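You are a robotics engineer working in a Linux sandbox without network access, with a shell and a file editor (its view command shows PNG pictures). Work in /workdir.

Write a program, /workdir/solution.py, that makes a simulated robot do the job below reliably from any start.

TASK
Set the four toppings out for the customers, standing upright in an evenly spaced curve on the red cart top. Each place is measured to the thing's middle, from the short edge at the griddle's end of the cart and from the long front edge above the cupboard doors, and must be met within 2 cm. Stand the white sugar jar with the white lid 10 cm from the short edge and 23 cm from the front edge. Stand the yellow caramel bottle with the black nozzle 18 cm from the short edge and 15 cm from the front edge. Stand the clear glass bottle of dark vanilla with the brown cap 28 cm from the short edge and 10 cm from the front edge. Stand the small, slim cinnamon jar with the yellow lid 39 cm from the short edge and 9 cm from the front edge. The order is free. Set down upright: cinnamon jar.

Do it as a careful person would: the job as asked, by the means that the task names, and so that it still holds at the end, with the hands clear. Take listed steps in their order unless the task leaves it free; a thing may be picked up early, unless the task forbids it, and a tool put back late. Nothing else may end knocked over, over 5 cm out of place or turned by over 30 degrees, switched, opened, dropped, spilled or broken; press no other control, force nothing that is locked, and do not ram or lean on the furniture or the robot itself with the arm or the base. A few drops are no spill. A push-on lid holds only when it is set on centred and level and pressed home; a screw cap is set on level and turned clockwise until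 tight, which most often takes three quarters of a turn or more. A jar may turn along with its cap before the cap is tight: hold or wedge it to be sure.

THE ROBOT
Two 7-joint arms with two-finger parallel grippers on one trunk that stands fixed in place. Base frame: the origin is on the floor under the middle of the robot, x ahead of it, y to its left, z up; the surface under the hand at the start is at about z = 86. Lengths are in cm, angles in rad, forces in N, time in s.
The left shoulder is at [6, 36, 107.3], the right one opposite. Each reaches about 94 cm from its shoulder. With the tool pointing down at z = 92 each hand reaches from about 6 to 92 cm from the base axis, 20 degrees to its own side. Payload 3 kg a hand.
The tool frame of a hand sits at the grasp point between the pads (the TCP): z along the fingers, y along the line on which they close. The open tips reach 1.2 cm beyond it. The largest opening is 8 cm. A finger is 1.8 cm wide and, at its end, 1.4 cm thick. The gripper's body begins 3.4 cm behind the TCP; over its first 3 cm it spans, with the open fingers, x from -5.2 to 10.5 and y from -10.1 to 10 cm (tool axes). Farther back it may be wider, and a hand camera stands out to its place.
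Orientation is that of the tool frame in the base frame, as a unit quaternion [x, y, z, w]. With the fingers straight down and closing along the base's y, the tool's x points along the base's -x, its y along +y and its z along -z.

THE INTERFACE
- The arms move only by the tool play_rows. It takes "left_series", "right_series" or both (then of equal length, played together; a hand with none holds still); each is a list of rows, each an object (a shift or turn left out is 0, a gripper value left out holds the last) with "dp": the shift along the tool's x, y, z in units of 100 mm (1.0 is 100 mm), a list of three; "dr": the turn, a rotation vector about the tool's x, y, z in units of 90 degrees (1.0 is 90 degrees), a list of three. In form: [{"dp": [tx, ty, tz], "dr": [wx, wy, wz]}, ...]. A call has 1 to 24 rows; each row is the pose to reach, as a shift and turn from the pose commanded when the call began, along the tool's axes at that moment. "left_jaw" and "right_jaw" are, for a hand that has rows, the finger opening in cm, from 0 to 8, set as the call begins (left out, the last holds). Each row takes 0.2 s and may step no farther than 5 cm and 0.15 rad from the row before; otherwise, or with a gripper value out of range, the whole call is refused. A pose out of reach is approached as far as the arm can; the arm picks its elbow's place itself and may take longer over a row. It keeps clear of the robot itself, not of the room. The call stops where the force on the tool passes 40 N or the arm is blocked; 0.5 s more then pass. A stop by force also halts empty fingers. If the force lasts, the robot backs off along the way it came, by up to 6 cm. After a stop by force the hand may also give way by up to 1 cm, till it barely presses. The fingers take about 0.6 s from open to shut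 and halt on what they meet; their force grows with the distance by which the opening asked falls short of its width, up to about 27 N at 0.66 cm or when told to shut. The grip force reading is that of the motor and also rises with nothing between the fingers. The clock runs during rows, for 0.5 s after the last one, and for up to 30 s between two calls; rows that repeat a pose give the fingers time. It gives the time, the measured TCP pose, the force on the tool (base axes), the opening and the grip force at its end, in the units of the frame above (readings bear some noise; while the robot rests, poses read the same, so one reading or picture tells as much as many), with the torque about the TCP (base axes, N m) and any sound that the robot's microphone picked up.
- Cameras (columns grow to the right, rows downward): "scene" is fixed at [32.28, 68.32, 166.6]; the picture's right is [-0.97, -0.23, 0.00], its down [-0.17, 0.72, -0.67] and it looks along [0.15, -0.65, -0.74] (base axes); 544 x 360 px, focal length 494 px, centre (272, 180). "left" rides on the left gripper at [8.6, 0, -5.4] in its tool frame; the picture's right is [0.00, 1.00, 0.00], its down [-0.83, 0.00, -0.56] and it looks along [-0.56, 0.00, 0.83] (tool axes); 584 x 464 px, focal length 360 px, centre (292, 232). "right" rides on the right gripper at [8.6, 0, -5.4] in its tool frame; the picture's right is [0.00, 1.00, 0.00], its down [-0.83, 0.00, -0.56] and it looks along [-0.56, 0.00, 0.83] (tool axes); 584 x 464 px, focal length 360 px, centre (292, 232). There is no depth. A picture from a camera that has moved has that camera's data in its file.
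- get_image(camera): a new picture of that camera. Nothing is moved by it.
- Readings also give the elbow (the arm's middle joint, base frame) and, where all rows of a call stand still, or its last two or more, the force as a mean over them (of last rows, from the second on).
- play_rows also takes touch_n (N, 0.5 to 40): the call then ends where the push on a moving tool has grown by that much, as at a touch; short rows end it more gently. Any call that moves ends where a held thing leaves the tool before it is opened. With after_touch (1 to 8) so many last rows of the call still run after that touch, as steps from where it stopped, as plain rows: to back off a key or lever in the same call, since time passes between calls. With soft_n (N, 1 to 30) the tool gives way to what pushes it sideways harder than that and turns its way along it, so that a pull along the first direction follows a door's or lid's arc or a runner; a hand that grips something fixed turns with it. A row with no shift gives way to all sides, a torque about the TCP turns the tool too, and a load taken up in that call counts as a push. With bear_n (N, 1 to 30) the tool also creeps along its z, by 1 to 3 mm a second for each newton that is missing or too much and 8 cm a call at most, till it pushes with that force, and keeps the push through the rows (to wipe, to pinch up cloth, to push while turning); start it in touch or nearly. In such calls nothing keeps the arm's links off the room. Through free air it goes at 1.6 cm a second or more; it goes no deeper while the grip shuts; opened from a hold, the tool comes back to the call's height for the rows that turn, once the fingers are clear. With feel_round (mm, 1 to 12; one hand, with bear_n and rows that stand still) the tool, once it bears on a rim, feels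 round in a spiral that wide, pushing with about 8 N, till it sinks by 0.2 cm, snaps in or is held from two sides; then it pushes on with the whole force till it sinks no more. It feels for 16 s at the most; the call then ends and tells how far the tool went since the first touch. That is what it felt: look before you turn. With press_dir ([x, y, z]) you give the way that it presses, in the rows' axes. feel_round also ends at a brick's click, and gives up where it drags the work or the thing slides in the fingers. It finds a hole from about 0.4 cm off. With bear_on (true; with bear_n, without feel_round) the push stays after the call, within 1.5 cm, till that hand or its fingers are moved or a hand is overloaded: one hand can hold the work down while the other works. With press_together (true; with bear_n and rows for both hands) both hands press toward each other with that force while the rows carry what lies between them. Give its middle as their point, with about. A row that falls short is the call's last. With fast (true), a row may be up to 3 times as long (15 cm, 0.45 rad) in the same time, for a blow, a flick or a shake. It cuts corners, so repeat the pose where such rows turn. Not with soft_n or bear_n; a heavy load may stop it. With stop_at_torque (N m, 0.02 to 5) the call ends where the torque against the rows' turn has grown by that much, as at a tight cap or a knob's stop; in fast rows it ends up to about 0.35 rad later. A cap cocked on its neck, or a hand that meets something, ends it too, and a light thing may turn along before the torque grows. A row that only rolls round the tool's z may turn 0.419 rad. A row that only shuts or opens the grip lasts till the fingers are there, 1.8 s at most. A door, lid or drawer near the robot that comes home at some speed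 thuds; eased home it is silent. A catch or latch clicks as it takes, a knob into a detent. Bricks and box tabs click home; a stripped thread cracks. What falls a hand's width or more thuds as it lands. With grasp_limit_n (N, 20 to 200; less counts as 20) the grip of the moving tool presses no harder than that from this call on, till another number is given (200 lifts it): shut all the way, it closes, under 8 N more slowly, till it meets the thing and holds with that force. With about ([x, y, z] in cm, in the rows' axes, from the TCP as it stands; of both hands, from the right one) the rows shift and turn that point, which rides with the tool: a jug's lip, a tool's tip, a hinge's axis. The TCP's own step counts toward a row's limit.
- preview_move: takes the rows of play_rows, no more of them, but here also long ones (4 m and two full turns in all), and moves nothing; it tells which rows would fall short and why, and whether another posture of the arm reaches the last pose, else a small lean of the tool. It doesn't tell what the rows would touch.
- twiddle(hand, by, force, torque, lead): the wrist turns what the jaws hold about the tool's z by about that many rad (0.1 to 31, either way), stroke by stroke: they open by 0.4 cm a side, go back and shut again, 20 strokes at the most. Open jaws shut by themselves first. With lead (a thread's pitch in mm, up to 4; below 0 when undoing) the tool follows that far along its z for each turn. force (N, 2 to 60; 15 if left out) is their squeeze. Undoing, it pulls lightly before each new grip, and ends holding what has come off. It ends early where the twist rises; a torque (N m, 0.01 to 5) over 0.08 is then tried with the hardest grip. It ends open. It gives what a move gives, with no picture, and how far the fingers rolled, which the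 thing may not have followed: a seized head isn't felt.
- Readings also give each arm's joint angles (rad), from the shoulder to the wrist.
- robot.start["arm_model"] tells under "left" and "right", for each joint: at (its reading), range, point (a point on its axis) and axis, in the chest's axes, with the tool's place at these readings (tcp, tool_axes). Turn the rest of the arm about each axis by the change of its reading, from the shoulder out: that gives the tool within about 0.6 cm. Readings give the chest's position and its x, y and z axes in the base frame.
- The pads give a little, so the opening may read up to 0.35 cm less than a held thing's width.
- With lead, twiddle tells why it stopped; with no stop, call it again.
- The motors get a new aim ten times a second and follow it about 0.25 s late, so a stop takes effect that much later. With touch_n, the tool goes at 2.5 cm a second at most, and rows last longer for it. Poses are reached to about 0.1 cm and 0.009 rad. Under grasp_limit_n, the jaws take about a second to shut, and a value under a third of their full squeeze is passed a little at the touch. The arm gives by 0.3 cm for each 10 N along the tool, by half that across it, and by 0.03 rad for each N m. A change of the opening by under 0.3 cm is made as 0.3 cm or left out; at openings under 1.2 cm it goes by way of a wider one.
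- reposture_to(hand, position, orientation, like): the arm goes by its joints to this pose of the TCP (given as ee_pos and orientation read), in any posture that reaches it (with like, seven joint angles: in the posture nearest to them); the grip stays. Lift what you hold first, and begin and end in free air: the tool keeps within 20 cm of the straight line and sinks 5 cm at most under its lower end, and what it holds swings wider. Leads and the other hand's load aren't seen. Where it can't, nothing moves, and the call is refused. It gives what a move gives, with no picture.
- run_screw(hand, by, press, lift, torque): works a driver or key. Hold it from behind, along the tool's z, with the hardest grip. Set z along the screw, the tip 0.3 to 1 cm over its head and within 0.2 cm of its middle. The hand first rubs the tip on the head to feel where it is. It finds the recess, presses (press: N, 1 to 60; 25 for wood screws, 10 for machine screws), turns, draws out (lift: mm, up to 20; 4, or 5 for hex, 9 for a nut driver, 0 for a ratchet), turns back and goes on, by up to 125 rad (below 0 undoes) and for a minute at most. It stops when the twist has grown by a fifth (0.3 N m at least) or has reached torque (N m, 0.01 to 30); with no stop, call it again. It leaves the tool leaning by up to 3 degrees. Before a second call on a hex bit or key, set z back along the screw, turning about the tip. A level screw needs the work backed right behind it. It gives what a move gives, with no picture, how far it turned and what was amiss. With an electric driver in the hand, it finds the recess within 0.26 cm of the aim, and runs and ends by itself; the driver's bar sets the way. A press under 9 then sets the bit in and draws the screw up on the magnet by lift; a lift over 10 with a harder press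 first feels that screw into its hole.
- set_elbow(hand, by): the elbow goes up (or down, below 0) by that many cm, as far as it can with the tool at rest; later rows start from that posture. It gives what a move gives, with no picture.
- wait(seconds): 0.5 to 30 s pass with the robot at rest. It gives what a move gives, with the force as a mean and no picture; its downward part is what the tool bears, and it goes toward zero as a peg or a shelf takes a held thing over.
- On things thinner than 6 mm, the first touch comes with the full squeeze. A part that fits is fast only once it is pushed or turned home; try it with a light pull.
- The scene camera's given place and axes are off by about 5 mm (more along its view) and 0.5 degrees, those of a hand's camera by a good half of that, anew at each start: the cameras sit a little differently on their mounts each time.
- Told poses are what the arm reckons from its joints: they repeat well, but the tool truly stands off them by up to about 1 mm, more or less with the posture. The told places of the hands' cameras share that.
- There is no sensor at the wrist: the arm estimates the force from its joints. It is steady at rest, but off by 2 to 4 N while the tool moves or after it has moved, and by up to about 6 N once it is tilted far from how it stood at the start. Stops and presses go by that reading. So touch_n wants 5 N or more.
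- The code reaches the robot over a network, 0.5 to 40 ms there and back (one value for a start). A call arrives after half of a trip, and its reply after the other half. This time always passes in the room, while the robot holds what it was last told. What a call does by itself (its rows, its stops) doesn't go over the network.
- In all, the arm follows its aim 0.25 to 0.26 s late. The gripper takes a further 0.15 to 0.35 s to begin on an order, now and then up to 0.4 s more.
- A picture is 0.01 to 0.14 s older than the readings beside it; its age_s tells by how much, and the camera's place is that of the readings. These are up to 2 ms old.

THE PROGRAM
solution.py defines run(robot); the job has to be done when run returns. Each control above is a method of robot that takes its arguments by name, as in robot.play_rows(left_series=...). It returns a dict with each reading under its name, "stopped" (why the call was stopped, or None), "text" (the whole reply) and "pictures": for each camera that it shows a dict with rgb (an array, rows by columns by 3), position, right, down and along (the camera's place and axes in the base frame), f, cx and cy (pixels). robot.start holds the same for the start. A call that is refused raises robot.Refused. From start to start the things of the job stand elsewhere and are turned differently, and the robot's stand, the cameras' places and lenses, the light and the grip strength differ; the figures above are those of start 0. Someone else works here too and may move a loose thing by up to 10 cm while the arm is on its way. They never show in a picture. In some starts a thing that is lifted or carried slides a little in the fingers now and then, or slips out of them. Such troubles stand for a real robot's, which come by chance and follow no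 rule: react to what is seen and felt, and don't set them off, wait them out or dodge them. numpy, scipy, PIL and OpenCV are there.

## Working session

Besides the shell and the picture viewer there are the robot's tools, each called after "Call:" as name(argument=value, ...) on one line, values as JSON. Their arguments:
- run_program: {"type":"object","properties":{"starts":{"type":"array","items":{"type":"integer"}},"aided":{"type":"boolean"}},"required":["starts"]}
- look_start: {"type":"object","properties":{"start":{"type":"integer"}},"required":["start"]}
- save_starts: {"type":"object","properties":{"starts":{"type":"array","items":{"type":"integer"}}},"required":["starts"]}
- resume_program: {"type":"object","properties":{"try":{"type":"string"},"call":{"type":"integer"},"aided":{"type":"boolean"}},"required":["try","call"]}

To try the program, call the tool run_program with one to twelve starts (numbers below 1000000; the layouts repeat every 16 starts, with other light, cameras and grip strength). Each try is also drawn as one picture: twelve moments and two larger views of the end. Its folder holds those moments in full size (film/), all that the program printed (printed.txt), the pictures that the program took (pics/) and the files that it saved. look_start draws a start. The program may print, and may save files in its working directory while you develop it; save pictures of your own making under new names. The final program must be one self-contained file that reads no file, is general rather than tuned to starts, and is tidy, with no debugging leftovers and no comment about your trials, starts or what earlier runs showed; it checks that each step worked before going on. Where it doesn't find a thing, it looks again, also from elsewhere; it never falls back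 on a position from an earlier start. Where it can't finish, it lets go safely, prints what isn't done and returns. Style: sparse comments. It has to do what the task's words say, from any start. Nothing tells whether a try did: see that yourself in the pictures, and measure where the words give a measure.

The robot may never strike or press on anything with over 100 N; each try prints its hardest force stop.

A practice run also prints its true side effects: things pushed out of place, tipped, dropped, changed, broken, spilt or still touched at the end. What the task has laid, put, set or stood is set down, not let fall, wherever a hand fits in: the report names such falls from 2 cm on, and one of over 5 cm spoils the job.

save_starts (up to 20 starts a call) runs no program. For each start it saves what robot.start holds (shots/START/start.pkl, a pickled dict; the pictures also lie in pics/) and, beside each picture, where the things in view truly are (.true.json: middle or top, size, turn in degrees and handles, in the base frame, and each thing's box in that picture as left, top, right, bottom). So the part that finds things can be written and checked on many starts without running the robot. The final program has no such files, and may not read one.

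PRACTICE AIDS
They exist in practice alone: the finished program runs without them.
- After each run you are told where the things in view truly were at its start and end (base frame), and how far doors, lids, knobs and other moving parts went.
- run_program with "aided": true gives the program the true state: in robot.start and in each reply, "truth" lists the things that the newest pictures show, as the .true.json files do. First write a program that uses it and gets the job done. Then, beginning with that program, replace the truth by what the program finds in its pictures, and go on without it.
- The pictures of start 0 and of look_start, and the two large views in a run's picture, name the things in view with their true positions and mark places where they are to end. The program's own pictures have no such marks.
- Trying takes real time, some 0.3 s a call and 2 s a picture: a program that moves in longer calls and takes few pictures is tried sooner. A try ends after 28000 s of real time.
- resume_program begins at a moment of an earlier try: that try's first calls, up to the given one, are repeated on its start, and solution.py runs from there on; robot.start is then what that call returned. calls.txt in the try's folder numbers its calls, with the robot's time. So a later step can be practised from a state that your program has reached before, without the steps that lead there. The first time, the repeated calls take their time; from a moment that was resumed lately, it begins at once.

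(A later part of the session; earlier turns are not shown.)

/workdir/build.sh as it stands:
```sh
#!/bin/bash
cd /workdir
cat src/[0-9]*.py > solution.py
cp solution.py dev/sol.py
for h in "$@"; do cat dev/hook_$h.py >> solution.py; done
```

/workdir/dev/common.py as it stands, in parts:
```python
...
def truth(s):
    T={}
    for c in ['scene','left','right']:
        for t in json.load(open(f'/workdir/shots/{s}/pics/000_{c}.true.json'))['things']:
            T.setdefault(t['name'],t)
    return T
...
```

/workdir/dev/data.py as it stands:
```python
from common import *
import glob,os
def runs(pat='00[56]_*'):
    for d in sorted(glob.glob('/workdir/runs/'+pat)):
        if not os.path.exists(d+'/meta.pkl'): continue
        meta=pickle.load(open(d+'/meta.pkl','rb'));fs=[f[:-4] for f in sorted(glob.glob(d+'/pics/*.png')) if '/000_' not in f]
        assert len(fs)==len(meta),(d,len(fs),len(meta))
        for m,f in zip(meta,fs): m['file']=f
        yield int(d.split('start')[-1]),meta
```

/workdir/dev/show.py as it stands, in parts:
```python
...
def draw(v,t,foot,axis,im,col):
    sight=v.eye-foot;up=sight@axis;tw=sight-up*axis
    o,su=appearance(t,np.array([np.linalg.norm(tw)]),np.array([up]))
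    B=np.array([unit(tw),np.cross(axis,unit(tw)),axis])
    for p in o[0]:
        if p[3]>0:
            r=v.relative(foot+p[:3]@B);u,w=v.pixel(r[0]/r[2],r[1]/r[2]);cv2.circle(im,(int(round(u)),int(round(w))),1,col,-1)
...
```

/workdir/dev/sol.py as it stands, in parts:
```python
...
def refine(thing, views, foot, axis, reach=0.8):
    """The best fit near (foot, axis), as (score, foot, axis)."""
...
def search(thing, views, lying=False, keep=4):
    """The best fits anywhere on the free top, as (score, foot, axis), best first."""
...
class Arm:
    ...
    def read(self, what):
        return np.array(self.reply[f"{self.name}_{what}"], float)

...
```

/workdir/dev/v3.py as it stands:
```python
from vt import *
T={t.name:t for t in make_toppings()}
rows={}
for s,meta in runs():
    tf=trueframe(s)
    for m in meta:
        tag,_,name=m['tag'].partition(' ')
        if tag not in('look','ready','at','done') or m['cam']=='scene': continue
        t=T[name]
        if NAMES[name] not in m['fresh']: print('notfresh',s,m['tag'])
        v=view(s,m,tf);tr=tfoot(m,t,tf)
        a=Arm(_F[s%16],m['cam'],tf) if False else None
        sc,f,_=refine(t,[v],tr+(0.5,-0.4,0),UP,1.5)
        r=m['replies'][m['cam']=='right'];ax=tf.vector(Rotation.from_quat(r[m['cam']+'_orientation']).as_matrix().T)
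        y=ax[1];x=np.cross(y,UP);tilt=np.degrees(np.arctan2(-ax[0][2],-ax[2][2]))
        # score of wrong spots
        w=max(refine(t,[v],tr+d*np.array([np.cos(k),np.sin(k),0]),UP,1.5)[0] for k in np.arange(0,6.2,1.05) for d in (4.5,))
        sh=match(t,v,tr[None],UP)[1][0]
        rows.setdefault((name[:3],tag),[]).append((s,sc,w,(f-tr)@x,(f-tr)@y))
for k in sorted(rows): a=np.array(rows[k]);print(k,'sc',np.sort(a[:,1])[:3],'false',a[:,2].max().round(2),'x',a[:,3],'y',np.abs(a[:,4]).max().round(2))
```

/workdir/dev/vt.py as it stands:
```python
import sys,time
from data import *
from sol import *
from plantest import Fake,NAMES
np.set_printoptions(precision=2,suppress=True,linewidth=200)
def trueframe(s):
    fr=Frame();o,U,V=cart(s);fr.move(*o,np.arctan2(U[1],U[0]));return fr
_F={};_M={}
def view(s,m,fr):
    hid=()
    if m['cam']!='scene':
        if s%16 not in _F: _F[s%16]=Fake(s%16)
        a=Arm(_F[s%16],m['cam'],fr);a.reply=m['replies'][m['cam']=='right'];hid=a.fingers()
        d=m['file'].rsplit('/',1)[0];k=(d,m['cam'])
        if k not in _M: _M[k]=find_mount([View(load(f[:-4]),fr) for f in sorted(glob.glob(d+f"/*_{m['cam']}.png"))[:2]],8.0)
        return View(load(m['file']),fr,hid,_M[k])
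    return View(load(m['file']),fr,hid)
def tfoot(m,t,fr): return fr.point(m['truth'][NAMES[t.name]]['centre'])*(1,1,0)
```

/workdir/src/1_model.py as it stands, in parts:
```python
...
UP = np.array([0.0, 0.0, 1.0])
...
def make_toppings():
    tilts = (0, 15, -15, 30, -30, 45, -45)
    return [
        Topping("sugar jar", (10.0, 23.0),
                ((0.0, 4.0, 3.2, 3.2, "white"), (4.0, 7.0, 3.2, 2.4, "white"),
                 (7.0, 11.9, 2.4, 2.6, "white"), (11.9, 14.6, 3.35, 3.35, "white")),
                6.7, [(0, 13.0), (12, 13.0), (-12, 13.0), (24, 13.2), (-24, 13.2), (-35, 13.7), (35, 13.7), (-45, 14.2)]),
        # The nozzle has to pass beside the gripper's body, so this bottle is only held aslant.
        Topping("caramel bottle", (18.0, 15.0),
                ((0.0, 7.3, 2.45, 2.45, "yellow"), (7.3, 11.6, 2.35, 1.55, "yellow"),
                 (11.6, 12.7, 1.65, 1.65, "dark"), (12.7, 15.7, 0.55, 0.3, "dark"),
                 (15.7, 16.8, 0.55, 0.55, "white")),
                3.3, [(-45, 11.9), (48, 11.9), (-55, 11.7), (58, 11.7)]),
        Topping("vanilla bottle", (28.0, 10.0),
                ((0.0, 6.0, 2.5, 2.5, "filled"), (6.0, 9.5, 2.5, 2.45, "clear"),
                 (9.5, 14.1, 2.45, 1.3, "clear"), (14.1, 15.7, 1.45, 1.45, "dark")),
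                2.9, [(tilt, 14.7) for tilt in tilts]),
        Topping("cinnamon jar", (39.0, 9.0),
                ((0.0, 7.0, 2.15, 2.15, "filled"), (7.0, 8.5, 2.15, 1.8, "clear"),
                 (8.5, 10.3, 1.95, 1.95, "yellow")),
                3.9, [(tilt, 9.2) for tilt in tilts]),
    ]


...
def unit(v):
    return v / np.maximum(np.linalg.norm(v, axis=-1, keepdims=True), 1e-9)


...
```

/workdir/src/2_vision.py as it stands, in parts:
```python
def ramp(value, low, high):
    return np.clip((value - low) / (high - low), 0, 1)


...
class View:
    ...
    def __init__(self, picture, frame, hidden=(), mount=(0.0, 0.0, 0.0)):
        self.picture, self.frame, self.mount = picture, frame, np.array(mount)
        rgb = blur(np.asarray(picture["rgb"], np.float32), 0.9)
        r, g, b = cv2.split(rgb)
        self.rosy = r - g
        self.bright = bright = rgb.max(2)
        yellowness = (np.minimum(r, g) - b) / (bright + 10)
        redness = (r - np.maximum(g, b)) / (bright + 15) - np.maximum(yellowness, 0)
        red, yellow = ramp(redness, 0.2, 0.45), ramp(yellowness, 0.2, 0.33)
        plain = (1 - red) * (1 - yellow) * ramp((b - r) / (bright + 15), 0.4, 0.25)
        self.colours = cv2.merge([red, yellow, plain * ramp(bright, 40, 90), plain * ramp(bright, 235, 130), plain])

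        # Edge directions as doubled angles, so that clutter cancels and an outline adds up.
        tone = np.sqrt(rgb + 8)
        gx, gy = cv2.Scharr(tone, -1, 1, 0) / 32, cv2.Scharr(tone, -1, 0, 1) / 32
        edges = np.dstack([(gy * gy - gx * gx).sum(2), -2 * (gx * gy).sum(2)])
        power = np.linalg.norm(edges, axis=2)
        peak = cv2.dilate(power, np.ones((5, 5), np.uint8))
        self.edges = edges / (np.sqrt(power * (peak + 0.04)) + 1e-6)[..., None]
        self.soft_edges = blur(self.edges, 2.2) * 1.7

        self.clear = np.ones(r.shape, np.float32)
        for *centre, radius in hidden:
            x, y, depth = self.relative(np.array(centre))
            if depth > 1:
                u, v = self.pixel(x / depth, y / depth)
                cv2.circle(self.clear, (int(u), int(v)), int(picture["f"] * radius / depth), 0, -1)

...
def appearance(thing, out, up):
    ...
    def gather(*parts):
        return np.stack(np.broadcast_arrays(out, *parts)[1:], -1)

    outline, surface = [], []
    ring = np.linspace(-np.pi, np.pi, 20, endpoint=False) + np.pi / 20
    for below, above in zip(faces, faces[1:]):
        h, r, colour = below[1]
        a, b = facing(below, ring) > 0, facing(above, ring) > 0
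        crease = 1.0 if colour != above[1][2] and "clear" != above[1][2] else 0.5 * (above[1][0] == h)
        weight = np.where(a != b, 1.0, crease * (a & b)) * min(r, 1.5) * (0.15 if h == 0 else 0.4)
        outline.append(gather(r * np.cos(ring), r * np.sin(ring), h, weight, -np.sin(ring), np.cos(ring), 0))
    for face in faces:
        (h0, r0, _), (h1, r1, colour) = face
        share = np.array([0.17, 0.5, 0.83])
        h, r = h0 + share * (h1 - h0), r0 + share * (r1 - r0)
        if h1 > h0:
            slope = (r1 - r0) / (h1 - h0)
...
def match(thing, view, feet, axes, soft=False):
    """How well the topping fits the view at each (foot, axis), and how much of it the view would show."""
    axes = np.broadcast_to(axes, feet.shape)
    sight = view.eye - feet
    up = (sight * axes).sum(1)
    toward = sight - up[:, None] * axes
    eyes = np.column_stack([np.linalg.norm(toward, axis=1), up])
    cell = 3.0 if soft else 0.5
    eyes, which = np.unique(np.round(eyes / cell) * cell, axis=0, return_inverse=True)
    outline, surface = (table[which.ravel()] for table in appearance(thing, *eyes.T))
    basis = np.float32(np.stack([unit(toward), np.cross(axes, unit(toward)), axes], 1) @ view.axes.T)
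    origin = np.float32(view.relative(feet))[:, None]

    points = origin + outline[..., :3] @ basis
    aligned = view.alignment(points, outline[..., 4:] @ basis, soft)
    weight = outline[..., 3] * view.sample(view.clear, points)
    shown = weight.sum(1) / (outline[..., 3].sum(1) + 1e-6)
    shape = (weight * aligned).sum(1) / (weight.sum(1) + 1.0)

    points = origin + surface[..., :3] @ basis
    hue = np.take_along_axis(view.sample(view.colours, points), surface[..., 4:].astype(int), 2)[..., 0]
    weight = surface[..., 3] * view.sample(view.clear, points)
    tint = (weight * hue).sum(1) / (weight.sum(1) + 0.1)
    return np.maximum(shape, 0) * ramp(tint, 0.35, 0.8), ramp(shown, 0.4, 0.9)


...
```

View /workdir/dev/o.png

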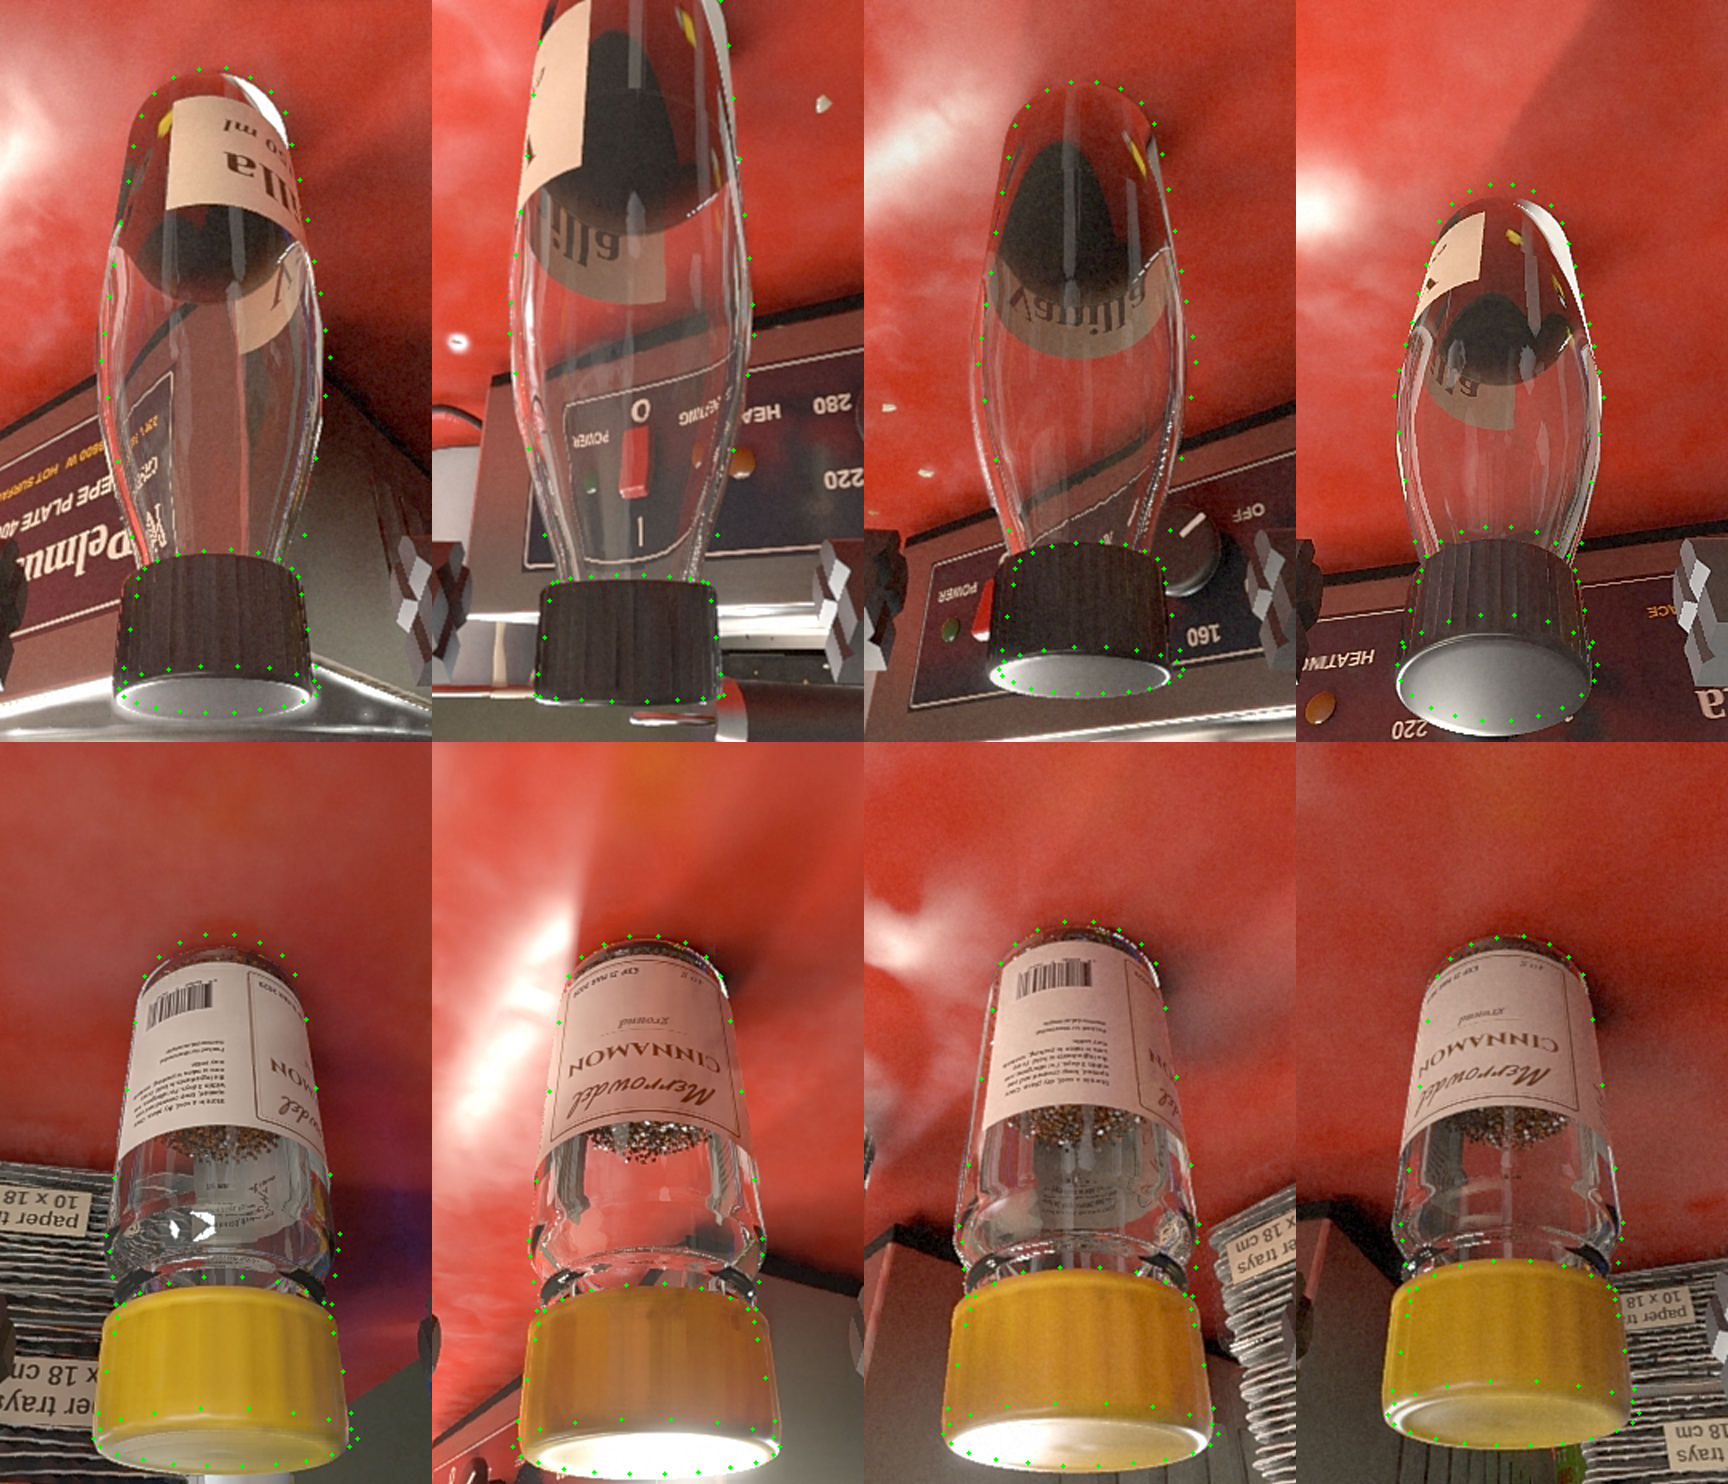

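```bash
cd /workdir && python - <<'E'
p='src/2_vision.py';s=open(p).read()
s=s.replace('''        self.colours = cv2.merge([red, yellow, plain * ramp(bright, 40, 90), plain * ramp(bright, 235, 130), plain])
''','''        glare = 0.55 * ramp(rgb.min(2), 110, 170)
        dim = ramp(bright / float((bright * red).sum() / (red.sum() + 1) + 1), 0.7, 0.45)
        self.colours = cv2.merge([red, np.maximum(yellow, glare), plain * ramp(bright, 40, 90),
                                  np.maximum(plain * ramp(bright, 235, 130), glare), np.maximum(plain, dim)])
''')
open(p,'w').write(s)
E
./build.sh; cd dev; cat > fitprof.py <<'E'
from vt import *
T={t.name[:3]:t for t in make_toppings()}
def mk(k,p):
    if k=='van': return ((0.0,6.0,p[0],p[0],'filled'),(6.0,p[1],p[0],p[2],'clear'),(p[1],p[3],p[2],p[4],'clear'),(p[3],p[5],p[6],p[6],'dark'))
    if k=='cin': return ((0.0,5.5,p[0],p[0],'filled'),(5.5,p[1],p[0],p[2],'clear'),(p[1],p[3],p[4],p[4],'yellow'))
    if k=='sug': return ((0.0,p[0],p[1],p[1],'white'),(p[0],p[2],p[1],p[3],'white'),(p[2],p[4],p[3],p[5],'white'),(p[4],p[6],p[7],p[7],'white'))
    if k=='car': return ((0.0,p[0],p[1],p[1],'yellow'),(p[0],p[2],p[1]-.1,p[3],'yellow'),(p[2],p[4],p[5],p[5],'dark'),(p[4],15.7,p[6],p[7],'dark'),(15.7,p[8],p[9],p[9],'white'))
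P={'van':[2.5,9.5,2.45,14.1,1.3,15.7,1.45],'cin':[2.15,8.5,2.1,10.3,1.95],'sug':[4,3.2,7,2.4,11.9,2.6,14.6,3.35],'car':[7.3,2.45,11.6,1.55,12.7,1.65,.55,.3,16.8,.55]}
g=np.linspace(-.25,.25,9);D=np.stack(np.meshgrid(g,g,0),-1).reshape(-1,3)
for k in sys.argv[1:]:
    t=T[k];items=[]
    for s,meta in runs():
        tf=trueframe(s)
        for m in meta:
            tag,_,name=m['tag'].partition(' ')
            if m['cam']!='scene' and ((name==t.name and tag in('look','ready','at')) or tag=='corner'): items.append((view(s,m,tf),tfoot(m,t,tf)))
    def f(p):
        t.bands=mk(k,p);return np.mean([(match(t,v,x+D,UP)[0]-0.6*(D**2).sum(1)).max() for v,x in items])
    p=np.array(P[k]);b=b0=f(p)
    for st in (.2,.1,.05,.05):
        for i in range(len(p)):
            for d in (st,-st):
                q=p.copy();q[i]+=d;c=f(q)
                if c>b: p,b=q,c;break
    print(k,round(b0,3),round(b,3),p,flush=True)
E
time (python fitprof.py van sug & python fitprof.py cin car; wait)
```

```text
cin 0.455 0.569 [ 2.2   8.55  2.   10.25  1.9 ]
van 0.399 0.431 [ 2.5   9.5   2.4  14.2   1.4  15.8   1.45]
car 0.509 0.583 [ 6.9   2.45 11.75  1.6  12.75  1.65  0.15  0.5  16.6   0.65]
sug 0.38 0.422 [ 3.7   3.2   7.2   2.05 11.95  2.35 14.45  3.35]
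real	0m15.725s
user	0m29.361s
sys	0m1.536s
```

```bash
cd /workdir && python - <<'E'
p='src/1_model.py';s=open(p).read()
s=s.replace('''((0.0, 4.0, 3.2, 3.2, "white"), (4.0, 7.0, 3.2, 2.4, "white"),
                 (7.0, 11.9, 2.4, 2.6, "white"), (11.9, 14.6, 3.35, 3.35, "white"))''','''((0.0, 3.7, 3.2, 3.2, "white"), (3.7, 7.2, 3.2, 2.2, "white"),
                 (7.2, 11.95, 2.2, 2.4, "white"), (11.95, 14.5, 3.35, 3.35, "white"))''')
s=s.replace('''((0.0, 7.3, 2.45, 2.45, "yellow"), (7.3, 11.6, 2.35, 1.55, "yellow"),
                 (11.6, 12.7, 1.65, 1.65, "dark"), (12.7, 15.7, 0.55, 0.3, "dark"),
                 (15.7, 16.8, 0.55, 0.55, "white"))''','''((0.0, 6.9, 2.45, 2.45, "yellow"), (6.9, 11.75, 2.35, 1.6, "yellow"),
                 (11.75, 12.75, 1.65, 1.65, "dark"), (12.75, 15.7, 0.55, 0.3, "dark"),
                 (15.7, 16.7, 0.62, 0.62, "white"))''')
s=s.replace('''(6.0, 9.5, 2.5, 2.45, "clear"),
                 (9.5, 14.1, 2.45, 1.3, "clear"), (14.1, 15.7, 1.45, 1.45, "dark"))''','''(6.0, 9.5, 2.5, 2.4, "clear"),
                 (9.5, 14.2, 2.4, 1.4, "clear"), (14.2, 15.8, 1.45, 1.45, "dark"))''')
s=s.replace('''((0.0, 7.0, 2.15, 2.15, "filled"), (7.0, 8.5, 2.15, 1.8, "clear"),
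                 (8.5, 10.3, 1.95, 1.95, "yellow"))''','''((0.0, 5.5, 2.2, 2.2, "filled"), (5.5, 8.55, 2.2, 2.0, "clear"),
                 (8.55, 10.25, 2.0, 1.9, "yellow"))''')
open(p,'w').write(s)
E
./build.sh; cd dev; python v3.py; python - <<'E'
from vt import *
for s,meta in runs():
    last={k:v for k,v in truth(s%16).items()};out=[]
    for m in meta:
        for k in m['fresh']:
            v=m['truth'][k]
            if k in last and 'cap' not in k and 'lid' not in k:
                d=np.linalg.norm(np.subtract(v['centre'],last[k]['centre']))
                if d>0.3 and not (m['tag'].split(' ')[0] in('lift','over','down','done','shut') and m['tag'].split(' ')[1][:3]==k[:3]): out.append((m['tag'],k,round(float(d),1)))
            last[k]=v
    print(s,out)
print(last.keys());print(last['cinnamon jar'])
E
```

```text
('car', 'at') sc [0.39 0.42 0.46] false 0.04 x [-0.09 -0.06  0.09 -0.07  0.03 -0.06 -0.05 -0.06  0.07 -0.02  0.13] y 0.18
('car', 'done') sc [0.48 0.48 0.49] false 0.08 x [-0.05  0.09 -0.04 -0.03  0.05 -0.02 -0.02  0.    0.05  0.16] y 0.16
('car', 'look') sc [0.48 0.48 0.49] false 0.06 x [-0.   -0.04  0.17 -0.03  0.06 -0.04 -0.04 -0.04  0.13  0.06  0.14] y 0.21
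('car', 'ready') sc [0.67 0.69 0.7 ] false 0.04 x [-0.01 -0.01  0.12 -0.05  0.07  0.05 -0.06 -0.06  0.06  0.1   0.14] y 0.18
('cin', 'at') sc [0.32 0.39 0.39] false 0.23 x [0.31 0.44 0.16 0.4  0.16 0.21 0.32 0.13 0.54 0.14 0.47] y 0.29
('cin', 'done') sc [0.61 0.62 0.64] false 0.25 x [ 0.07 -0.05  0.23  0.03 -0.11  0.1   0.08 -0.11  0.    0.2 ] y 0.24
('cin', 'look') sc [0.63 0.64 0.65] false 0.26 x [ 0.09  0.05  0.1   0.23  0.06  0.11  0.07  0.11 -0.24  0.02  0.31] y 0.2
('cin', 'ready') sc [0.46 0.57 0.6 ] false 0.31 x [ 0.19  0.14  0.12  0.29  0.08  0.39  0.14  0.16 -0.09  0.16  0.46] y 0.18
('sug', 'at') sc [0.01 0.07 0.11] false 0.17 x [-0.03 -0.13  0.76  2.02  0.18  0.47  0.74  0.44 -0.27  0.86] y 1.67
('sug', 'done') sc [0.55 0.75 0.78] false 0.21 x [-0.14 -0.23  0.03  0.08 -0.13  0.06 -0.12  0.01 -0.   -0.15] y 0.19
('sug', 'look') sc [0.56 0.66 0.7 ] false 0.24 x [-0.15 -0.23 -0.01  0.14 -0.04  0.05 -0.09  0.04 -0.13 -0.1 ] y 0.23
('sug', 'ready') sc [0.43 0.52 0.54] false 0.2 x [-0.11 -0.29 -0.01  0.1  -0.06  0.04  0.03  0.01  0.04 -0.01] y 0.18
('van', 'at') sc [0.38 0.38 0.42] false 0.29 x [-0.11  0.07  0.22 -0.03 -0.04 -0.03 -0.03  0.    0.1  -0.05  0.27  0.32  0.31] y 0.19
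('van', 'done') sc [0.19 0.39 0.48] false 0.31 x [-0.19  0.16  0.02 -0.04 -0.02  0.04  1.09 -0.11 -0.25  0.17  0.19  0.22] y 0.25
('van', 'look') sc [0.32 0.36 0.42] false 0.29 x [-0.22  0.19  0.16 -0.02 -0.05  0.13  0.03 -0.   -0.05  1.1   0.25  0.17  0.24] y 0.24
('van', 'ready') sc [0.24 0.33 0.41] false 0.31 x [-0.22  0.09  0.2  -0.04 -0.05  0.02 -0.08 -0.03  0.16  0.2   0.33  0.24  0.28] y 0.25Traceback (most recent call last):
  File "<stdin>", line 8, in <module>
KeyError: 'centre'
```

```bash
cd /workdir && sed -i 's/(5.5, 8.55, 2.2, 2.0/(5.5, 8.6, 2.2, 2.0/; s/(8.55, 10.25, 2.0, 1.9/(8.6, 10.35, 2.0, 1.9/' src/1_model.py && ./build.sh && cd dev && python - <<'E'
from show import *
T={t.name:t for t in make_toppings()};ims=[]
for s,meta in runs('006_start2[25]'):
    tf=trueframe(s)
    for m in meta:
        tag,_,name=m['tag'].partition(' ')
        if tag in('look','done') and name[:3]=='van':
            t=T[name];v=view(s,m,tf);tr=tfoot(m,t,tf);x=unit((tr-v.eye)*(1,1,0));F=tr+np.arange(-1,1.5,.2)[:,None]*x
            print(s,tag,match(t,v,F,UP)[0],match(t,v,F,UP,True)[0],sep='\n  ')
            im=v.picture['rgb'][:,:,::-1].copy();e=cv2.cvtColor((np.linalg.norm(v.edges,axis=2)*255).astype('uint8'),cv2.COLOR_GRAY2BGR);draw(v,t,tr,UP,e,(0,255,0))
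            c=(v.colours[...,[4,3,0]]*255).astype('uint8')
            ims.append(cv2.resize(np.hstack([k[10:230,240:350] for k in(im,e,c)]),None,fx=2.4,fy=2.4,interpolation=cv2.INTER_CUBIC))
cv2.imwrite('o.png',np.vstack([np.hstack(ims[:2]),np.hstack(ims[2:])]))
for s,meta in runs():
    last={k:v for k,v in truth(s%16).items()};out=[]
    for m in meta:
        for k in m['fresh']:
            v=m['truth'][k]
            if k in last and 'centre' in v and 'cap' not in k and 'lid' not in k:
                d=np.linalg.norm(np.subtract(v['centre'],last[k]['centre']))
                if d>0.3 and not (m['tag'].split(' ')[0] in('lift','over','down','done','shut') and m['tag'].split(' ')[1][:3]==k[:3]): out.append((m['tag'],k,round(float(d),1)))
            last[k]=v
    print(s,out)
print(last.keys());print(last['cinnamon jar'])
E
```

```text
22
  look
  [0.01 0.04 0.07 0.11 0.21 0.22 0.16 0.17 0.21 0.21 0.16 0.18 0.21]
  [0.01 0.05 0.13 0.22 0.32 0.31 0.24 0.22 0.26 0.28 0.28 0.28 0.29]
22
  done
  [0.   0.01 0.06 0.   0.01 0.02 0.03 0.03 0.07 0.09 0.09 0.08 0.1 ]
  [0.   0.03 0.1  0.   0.03 0.03 0.06 0.06 0.11 0.17 0.19 0.14 0.16]
25
  look
  [0.02 0.04 0.05 0.1  0.12 0.12 0.11 0.16 0.15 0.2  0.19 0.2  0.18]
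  [0.02 0.06 0.1  0.18 0.2  0.23 0.15 0.21 0.27 0.28 0.3  0.33 0.3 ]
25
  done
  [0.04 0.05 0.06 0.14 0.18 0.13 0.12 0.17 0.22 0.22 0.24 0.21 0.22]
  [0.06 0.08 0.14 0.24 0.3  0.24 0.18 0.23 0.28 0.34 0.36 0.34 0.32]
0 [('corner', 'paper tray', 0.8), ('look vanilla bottle', 'paper tray', 0.4), ('survey', 'paper tray', 0.4), ('look caramel bottle', 'paper tray', 0.4), ('survey', 'paper tray', 0.4), ('look caramel bottle', 'paper tray', 0.4), ('ready caramel bottle', 'paper tray pack', 5.3), ('survey', 'paper tray', 0.4), ('look sugar jar', 'paper tray', 0.4), ('survey', 'paper tray', 0.6), ('look cinnamon jar', 'paper tray', 0.6), ('at cinnamon jar', 'paper tray', 1.0), ('lift cinnamon jar', 'paper tray', 1.0), ('survey', 'paper tray', 0.6), ('look cinnamon jar', 'paper tray', 0.6), ('at cinnamon jar', 'paper tray', 1.0), ('lift cinnamon jar', 'paper tray', 1.0), ('down cinnamon jar', 'paper tray', 0.4), ('done cinnamon jar', 'paper tray', 0.4), ('survey', 'paper tray', 0.4)]
1 [('corner', 'paper tray', 1.0), ('corner', 'paper tray pack', 5.3), ('at cinnamon jar', 'paper tray', 1.0), ('lift cinnamon jar', 'paper tray', 1.0), ('down cinnamon jar', 'paper tray pack', 5.3), ('down cinnamon jar', 'paper tray', 0.4), ('done cinnamon jar', 'paper tray', 0.6), ('look caramel bottle', 'paper tray pack', 5.3), ('look sugar jar', 'paper tray pack', 5.3), ('over sugar jar', 'paper tray pack', 5.3)]
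2 [('corner', 'paper tray', 1.0), ('look cinnamon jar', 'paper tray pack', 5.3), ('at cinnamon jar', 'paper tray', 1.0), ('lift cinnamon jar', 'paper tray', 1.0), ('over cinnamon jar', 'paper tray pack', 5.3), ('down cinnamon jar', 'paper tray', 0.8), ('done cinnamon jar', 'paper tray', 0.6), ('look vanilla bottle', 'paper tray', 0.4), ('over vanilla bottle', 'paper tray', 0.6), ('look caramel bottle', 'paper tray pack', 5.3), ('look sugar jar', 'paper tray pack', 5.3), ('ready sugar jar', 'paper tray pack', 5.3)]
19 [('corner', 'paper tray', 1.0), ('look caramel bottle', 'paper tray pack', 5.3), ('look sugar jar', 'paper tray pack', 5.3), ('ready sugar jar', 'paper tray pack', 5.3), ('look cinnamon jar', 'paper tray pack', 5.3), ('ready cinnamon jar', 'paper tray pack', 5.3), ('at cinnamon jar', 'paper tray', 1.0), ('lift cinnamon jar', 'paper tray', 1.0), ('down cinnamon jar', 'paper tray pack', 5.3), ('down cinnamon jar', 'paper tray', 0.4), ('done cinnamon jar', 'paper tray', 0.4)]
20 [('corner', 'paper tray', 1.0), ('at cinnamon jar', 'paper tray', 1.0), ('lift cinnamon jar', 'paper tray', 1.0), ('over cinnamon jar', 'paper tray pack', 5.3), ('down cinnamon jar', 'paper tray', 1.0), ('done cinnamon jar', 'paper tray', 1.0), ('look caramel bottle', 'paper tray pack', 5.3), ('done vanilla bottle', 'paper tray pack', 5.3), ('ready sugar jar', 'paper tray pack', 5.3), ('done sugar jar', 'paper tray pack', 5.3)]
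22 [('corner', 'paper tray', 1.0), ('corner', 'paper tray pack', 5.3), ('at cinnamon jar', 'paper tray', 1.0), ('lift cinnamon jar', 'paper tray', 1.0), ('down cinnamon jar', 'paper tray pack', 5.3), ('down cinnamon jar', 'paper tray', 0.8), ('done cinnamon jar', 'paper tray', 0.8), ('look caramel bottle', 'paper tray pack', 5.3)]
23 [('corner', 'paper tray', 1.0), ('corner', 'paper tray pack', 5.3), ('at cinnamon jar', 'paper tray', 1.0), ('lift cinnamon jar', 'paper tray', 1.0), ('down cinnamon jar', 'paper tray pack', 5.3), ('down cinnamon jar', 'paper tray', 0.4), ('done cinnamon jar', 'paper tray', 0.4), ('look caramel bottle', 'paper tray pack', 5.3), ('look sugar jar', 'paper tray pack', 5.3), ('ready sugar jar', 'paper tray pack', 5.3), ('lift sugar jar', 'paper tray pack', 5.3), ('over sugar jar', 'paper tray pack', 5.3)]
25 [('corner', 'paper tray', 1.0), ('ready cinnamon jar', 'paper tray pack', 5.3), ('at cinnamon jar', 'paper tray', 1.0), ('lift cinnamon jar', 'paper tray', 1.0), ('down cinnamon jar', 'paper tray pack', 5.3), ('down cinnamon jar', 'paper tray', 0.4), ('done cinnamon jar', 'paper tray', 0.4), ('look caramel bottle', 'paper tray pack', 5.3), ('lift sugar jar', 'paper tray pack', 5.3), ('over sugar jar', 'paper tray pack', 5.3)]
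27 [('corner', 'paper tray', 1.0), ('at cinnamon jar', 'paper tray', 1.0), ('lift cinnamon jar', 'paper tray', 1.0), ('down cinnamon jar', 'paper tray pack', 5.3), ('down cinnamon jar', 'paper tray', 0.8), ('done cinnamon jar', 'paper tray', 0.6), ('look caramel bottle', 'paper tray pack', 5.3), ('over caramel bottle', 'paper tray pack', 5.3), ('done caramel bottle', 'paper tray pack', 5.3), ('at vanilla bottle', 'paper tray', 0.4), ('over vanilla bottle', 'paper tray', 0.4), ('ready sugar jar', 'paper tray pack', 5.3), ('over sugar jar', 'paper tray pack', 5.3), ('done sugar jar', 'paper tray pack', 5.3)]
30 [('corner', 'paper tray', 1.0), ('look cinnamon jar', 'paper tray pack', 5.3), ('at cinnamon jar', 'paper tray', 1.0), ('lift cinnamon jar', 'paper tray', 1.0), ('over cinnamon jar', 'paper tray pack', 5.3), ('down cinnamon jar', 'paper tray', 1.0), ('done cinnamon jar', 'paper tray', 0.8), ('look caramel bottle', 'paper tray pack', 5.3), ('over vanilla bottle', 'paper tray', 0.4), ('over vanilla bottle', 'paper tray pack', 5.3), ('ready sugar jar', 'paper tray pack', 5.3)]
dict_keys(['vanilla bottle', 'caramel sauce bottle', 'sugar jar', 'cinnamon jar', 'black nozzle cap', 'brown vanilla cap', 'paper tray', 'paper tray pack', 'white sugar lid', 'lid', 'ladle', 'thermostat dial', 'griddle power switch', 'crepe griddle', 'red syrup cap', 'yellow oil cap', 'paper napkin', 'wrapped napkin pack'])
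{'name': 'cinnamon jar', 'centre': [56.6, -15.6, 91.0], 'size': [4.3, 4.3, 10.0], 'yaw': 89.0, 'tilt': 0, 'foot_top_z': [86.0, 96.0]}
```

View /workdir/dev/o.png

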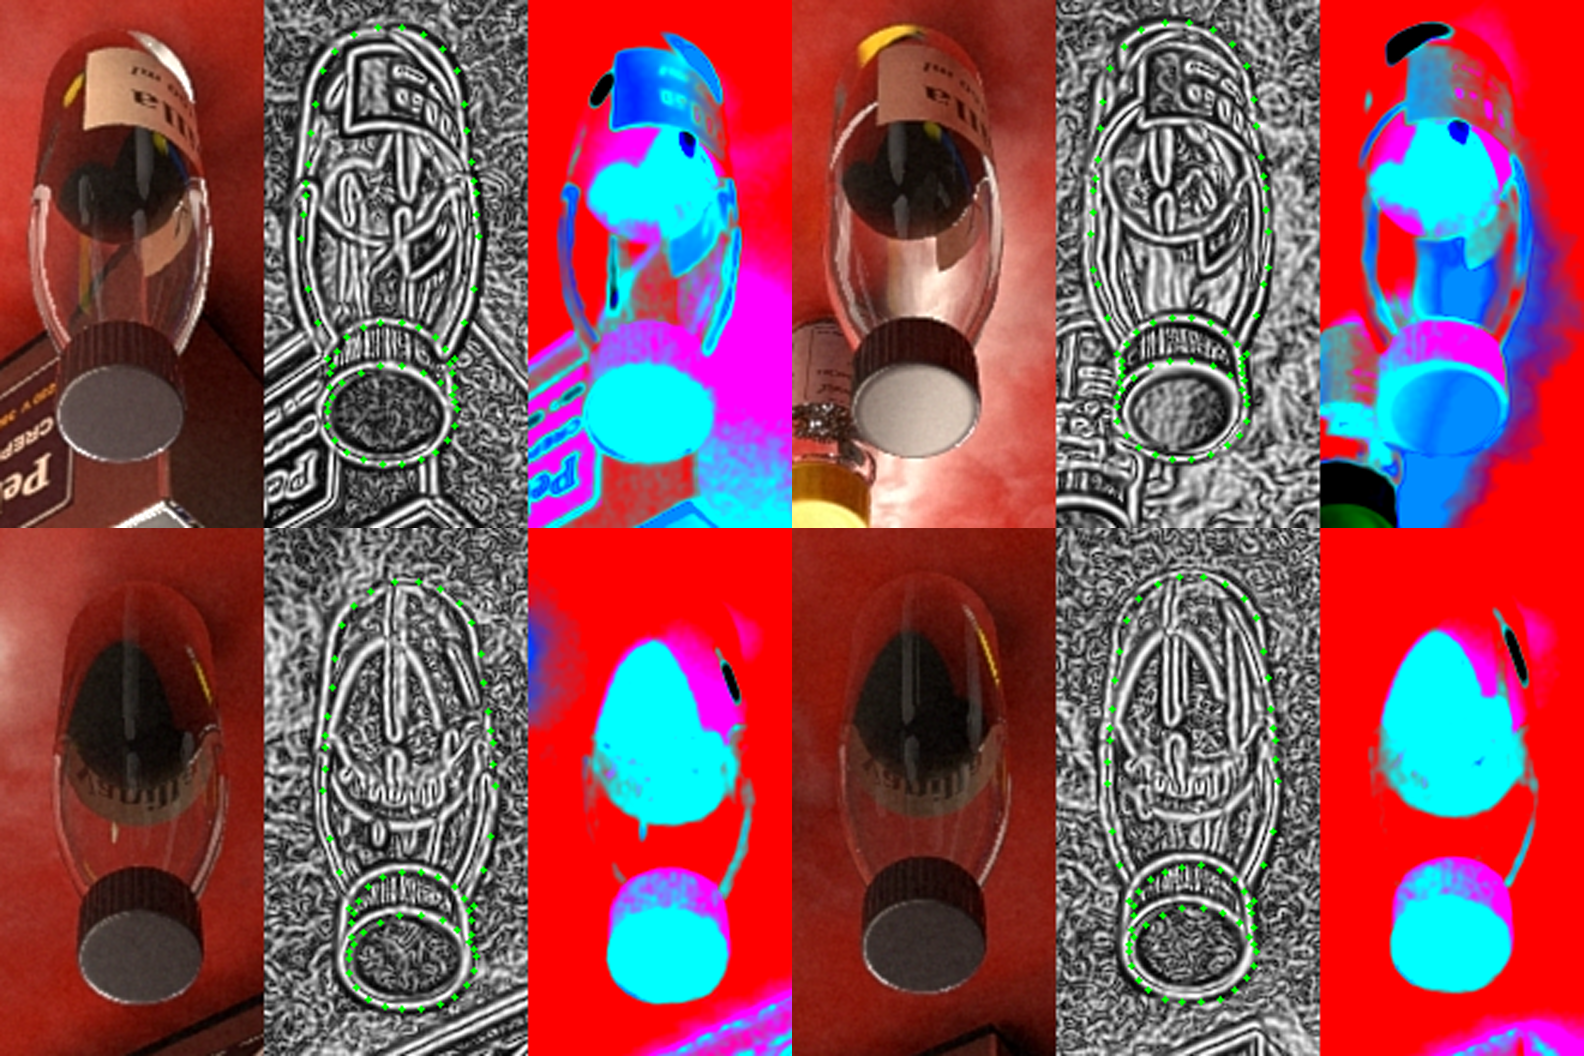

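```bash
cd /workdir && python - <<'E'
p='src/2_vision.py';s=open(p).read()
s=s.replace('''        self.colours = cv2.merge([red, np.maximum(yellow, glare), plain * ramp(bright, 40, 90),
                                  np.maximum(plain * ramp(bright, 235, 130), glare), np.maximum(plain, dim)])
''','''        dark = np.maximum.reduce([plain * ramp(bright, 235, 130), dim, glare])
        self.colours = cv2.merge([red, np.maximum(yellow, glare), plain * ramp(bright, 40, 90), dark,
                                  np.maximum(plain, dim)])
''')
s=s.replace('''crease = 1.0 if colour != above[1][2] and "clear" != above[1][2] else 0.5 * (above[1][0] == h)''','''crease = 0.5 * (above[1][0] == h) if above[1][2] in (colour, "clear", "filled") else 1.0''')
s=s.replace('ramp(tint, 0.35, 0.8)','ramp(tint, 0.35, 0.75)')
open(p,'w').write(s)
p='src/1_model.py';s=open(p).read()
s=s.replace('''((0.0, 6.0, 2.5, 2.5, "filled"), (6.0, 9.5, 2.5, 2.4, "clear"),''','''((0.0, 3.0, 2.5, 2.5, "clear"), (3.0, 7.5, 2.5, 2.5, "filled"), (7.5, 9.5, 2.5, 2.4, "clear"),''')
open(p,'w').write(s)
E
./build.sh; cd dev; python v3.py | grep -v "'at'"
```

```text
('car', 'done') sc [0.48 0.48 0.49] false 0.11 x [-0.05  0.09 -0.04 -0.03  0.05 -0.02 -0.02  0.    0.05  0.16] y 0.16
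('car', 'look') sc [0.48 0.48 0.49] false 0.05 x [-0.   -0.04  0.17 -0.03  0.06 -0.04 -0.04 -0.04  0.13  0.06  0.14] y 0.21
('car', 'ready') sc [0.67 0.69 0.7 ] false 0.05 x [-0.01 -0.01  0.12 -0.05  0.07  0.05 -0.06 -0.06  0.06  0.1   0.14] y 0.18
('cin', 'done') sc [0.55 0.57 0.59] false 0.25 x [ 0.02 -0.04  0.16 -0.01 -0.15 -0.01  0.04 -0.2  -0.02  0.16] y 0.27
('cin', 'look') sc [0.59 0.6  0.63] false 0.25 x [ 0.06 -0.03  0.13  0.17  0.03  0.04 -0.03  0.04 -0.33 -0.02  0.27] y 0.19
('cin', 'ready') sc [0.56 0.57 0.58] false 0.32 x [ 0.15  0.07  0.09  0.18  0.03  0.14 -0.    0.02 -0.22  0.02  0.34] y 0.15
('sug', 'done') sc [0.55 0.75 0.78] false 0.21 x [-0.14 -0.23  0.03  0.08 -0.13  0.06 -0.12  0.01 -0.   -0.15] y 0.19
('sug', 'look') sc [0.56 0.66 0.7 ] false 0.22 x [-0.15 -0.23 -0.01  0.14 -0.04  0.05 -0.09  0.04 -0.13 -0.1 ] y 0.23
('sug', 'ready') sc [0.43 0.54 0.58] false 0.2 x [-0.11 -0.29 -0.01  0.1  -0.06  0.04  0.03  0.01  0.04 -0.01] y 0.18
('van', 'done') sc [0.42 0.54 0.57] false 0.31 x [-0.19  0.16  0.05 -0.04 -0.02  0.04  0.07 -0.11 -0.23  0.17  0.18  0.24] y 0.25
('van', 'look') sc [0.51 0.53 0.55] false 0.32 x [-0.22  0.19  0.16 -0.02 -0.06  0.13  0.   -0.   -0.02 -0.1   0.25  0.17  0.24] y 0.22
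('van', 'ready') sc [0.47 0.47 0.48] false 0.32 x [-0.22  0.09  0.16 -0.04 -0.05  0.02 -0.11 -0.03  0.14 -0.25  0.33  0.27  0.28] y 0.2
```

```bash
cd /workdir/dev && cat > v4.py <<'E'
from vt import *
for s,meta in runs(sys.argv[1]):
    tf=trueframe(s);idx=[i for i,m in enumerate(meta) if m['tag']=='survey' and m['cam']=='left']
    for i in (idx[0],idx[2],idx[-1]):
        vs=[view(s,m,tf) for m in meta[i:i+2]];out=[]
        for t in make_toppings():
            tr=tfoot(meta[i+2],t,tf);sc,f,_=refine(t,vs,tr,UP);each=[refine(t,[v],tr,UP,.5)[0] for v in vs]
            F=search(t,vs);bad=max([x[0] for x in F if np.linalg.norm(x[1]-tr)>2]+[0])
            out.append(f'{t.name[:3]} {sc*100:2.0f}({each[0]*100:2.0f},{each[1]*100:2.0f})/{bad*100:2.0f} e{np.linalg.norm(f-tr):.1f}{"!" if np.linalg.norm(F[0][1]-tr)>1 else " "}')
        print(f'{s:2d}',*out,flush=True)
E
python v4.py '005*' > a.txt & python v4.py '006*' > b.txt; wait; cat a.txt b.txt
```

```text
 0 sug 20(20, 0)/10 e0.6  car 56(61,28)/ 7 e0.3  van 60(37,68)/36 e0.2  cin 65(48,67)/24 e0.4 
 0 sug 17(17, 3)/10 e0.5  car 44(45,32)/13 e0.4  van 61(49,60)/26 e0.4  cin 68(50,67)/21 e0.3 
 0 sug 60(59,38)/25 e0.3  car 45(43,37)/ 9 e0.3  van 56(42,59)/25 e0.4  cin 61(28,72)/25 e0.5 
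 1 sug 39(26,22)/21 e0.2  car 41(31,35)/ 7 e0.2  van 11(11, 0)/20 e1.3! cin 66(26,72)/20 e0.2 
 1 sug 37(26,21)/16 e0.3  car 45(20,54)/ 9 e0.2  van  3( 3, 0)/25 e0.5! cin 67(14,75)/21 e0.2 
 1 sug 51(33,45)/18 e0.1  car 42(19,47)/11 e0.3  van 53(19,59)/24 e0.2  cin 59( 0,75)/21 e0.2 
 2 sug 51(45,15)/24 e0.3  car 50(47,22)/ 9 e0.2  van 55(16,61)/27 e0.1  cin 63(51,38)/31 e0.1 
 2 sug 52(46,14)/23 e0.3  car 50(48,22)/ 5 e0.2  van 58(32,57)/28 e0.1  cin 63(23,69)/32 e0.2 
 2 sug 44(39,26)/10 e0.2  car 47(32,37)/ 9 e0.0  van 56(29,58)/24 e0.1  cin 67(23,72)/16 e0.1 
19 sug 50(42,10)/15 e0.1  car 42(41,15)/13 e0.1  van 51(21,41)/23 e0.2  cin 62(43,28)/23 e0.3 
19 sug 49(41,10)/16 e0.2  car 42(41,15)/14 e0.2  van 59(31,47)/24 e0.3  cin 58(43,25)/25 e0.3 
19 sug 53(46,27)/19 e0.1  car 49(33,33)/13 e0.3  van 55(23,49)/22 e0.3  cin 56(18,55)/30 e0.1 
20 sug 34(32, 8)/15 e0.4  car 53(52,26)/ 7 e0.3  van 49(35,44)/32 e0.3  cin 68(44,65)/21 e0.2 
20 sug 32(32, 0)/17 e1.0  car 51(54,26)/14 e0.3  van 52( 8,46)/32 e0.0  cin 65(35,69)/23 e0.2 
20 sug 58(53,38)/17 e0.3  car 46(45,33)/10 e0.3  van 59(42,56)/25 e0.3  cin 54(14,68)/27 e0.1 
22 sug 40(37, 9)/14 e0.5  car 33(35,17)/12 e0.3  van 35(26,27)/25 e0.3  cin 49(40,28)/31 e0.3 
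22 sug 41(38, 9)/14 e0.5  car 34(36,17)/13 e0.3  van 45(30,41)/26 e0.5  cin 42( 6,49)/31 e0.5 
22 sug 46(50,26)/20 e0.4  car 34(28,29)/ 9 e0.5  van 39(26,38)/28 e0.3  cin 44(10,50)/30 e0.5 
23 sug 50(46,12)/20 e0.2  car 43(45,17)/11 e0.1  van 50(15,37)/23 e0.1  cin 64(39,44)/29 e0.1 
23 sug 47(40,12)/18 e0.1  car 52(37,37)/ 6 e0.1  van 50(17,37)/21 e0.2  cin 58(18,60)/25 e0.1 
23 sug 49(48,27)/14 e0.2  car 46(31,34)/ 8 e0.1  van 52(27,48)/27 e0.0  cin 58(17,61)/23 e0.1 
25 sug 44(37, 9)/14 e0.3  car 44(37,18)/12 e0.1  van 50(17,36)/25 e0.4  cin 63(36,38)/27 e0.4 
25 sug 44(37, 9)/12 e0.2  car 41(35,17)/12 e0.1  van 54(26,46)/25 e0.3  cin 46( 6,49)/27 e0.4 
25 sug 53(44,28)/13 e0.2  car 44(28,32)/ 8 e0.2  van 48(21,44)/27 e0.4  cin 50( 9,51)/30 e0.3 
27 sug 35(33, 5)/15 e0.0  car 46(51,21)/ 7 e0.1  van 58(22,65)/27 e0.1  cin 65(61,47)/24 e0.2 
27 sug 36(33, 4)/15 e0.0  car 42(39,34)/ 9 e0.3  van 60(11,65)/24 e0.1  cin 68(42,67)/27 e0.3 
27 sug 58(55,33)/18 e0.1  car 41(41,32)/ 7 e0.2  van 61(49,54)/24 e0.3  cin 56(28,63)/26 e0.2 
30 sug 48(40,14)/20 e0.5  car 44(46,17)/ 7 e0.3  van 62(20,64)/22 e0.4  cin 60(31,58)/26 e0.4 
30 sug 49(41,14)/21 e0.5  car 43(45,16)/ 9 e0.4  van 55(18,57)/23 e0.3  cin 68(30,70)/24 e0.5 
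30 sug 48(44,28)/12 e0.4  car 47(32,39)/10 e0.3  van 56(30,57)/23 e0.4  cin 67(27,71)/20 e0.4 
```

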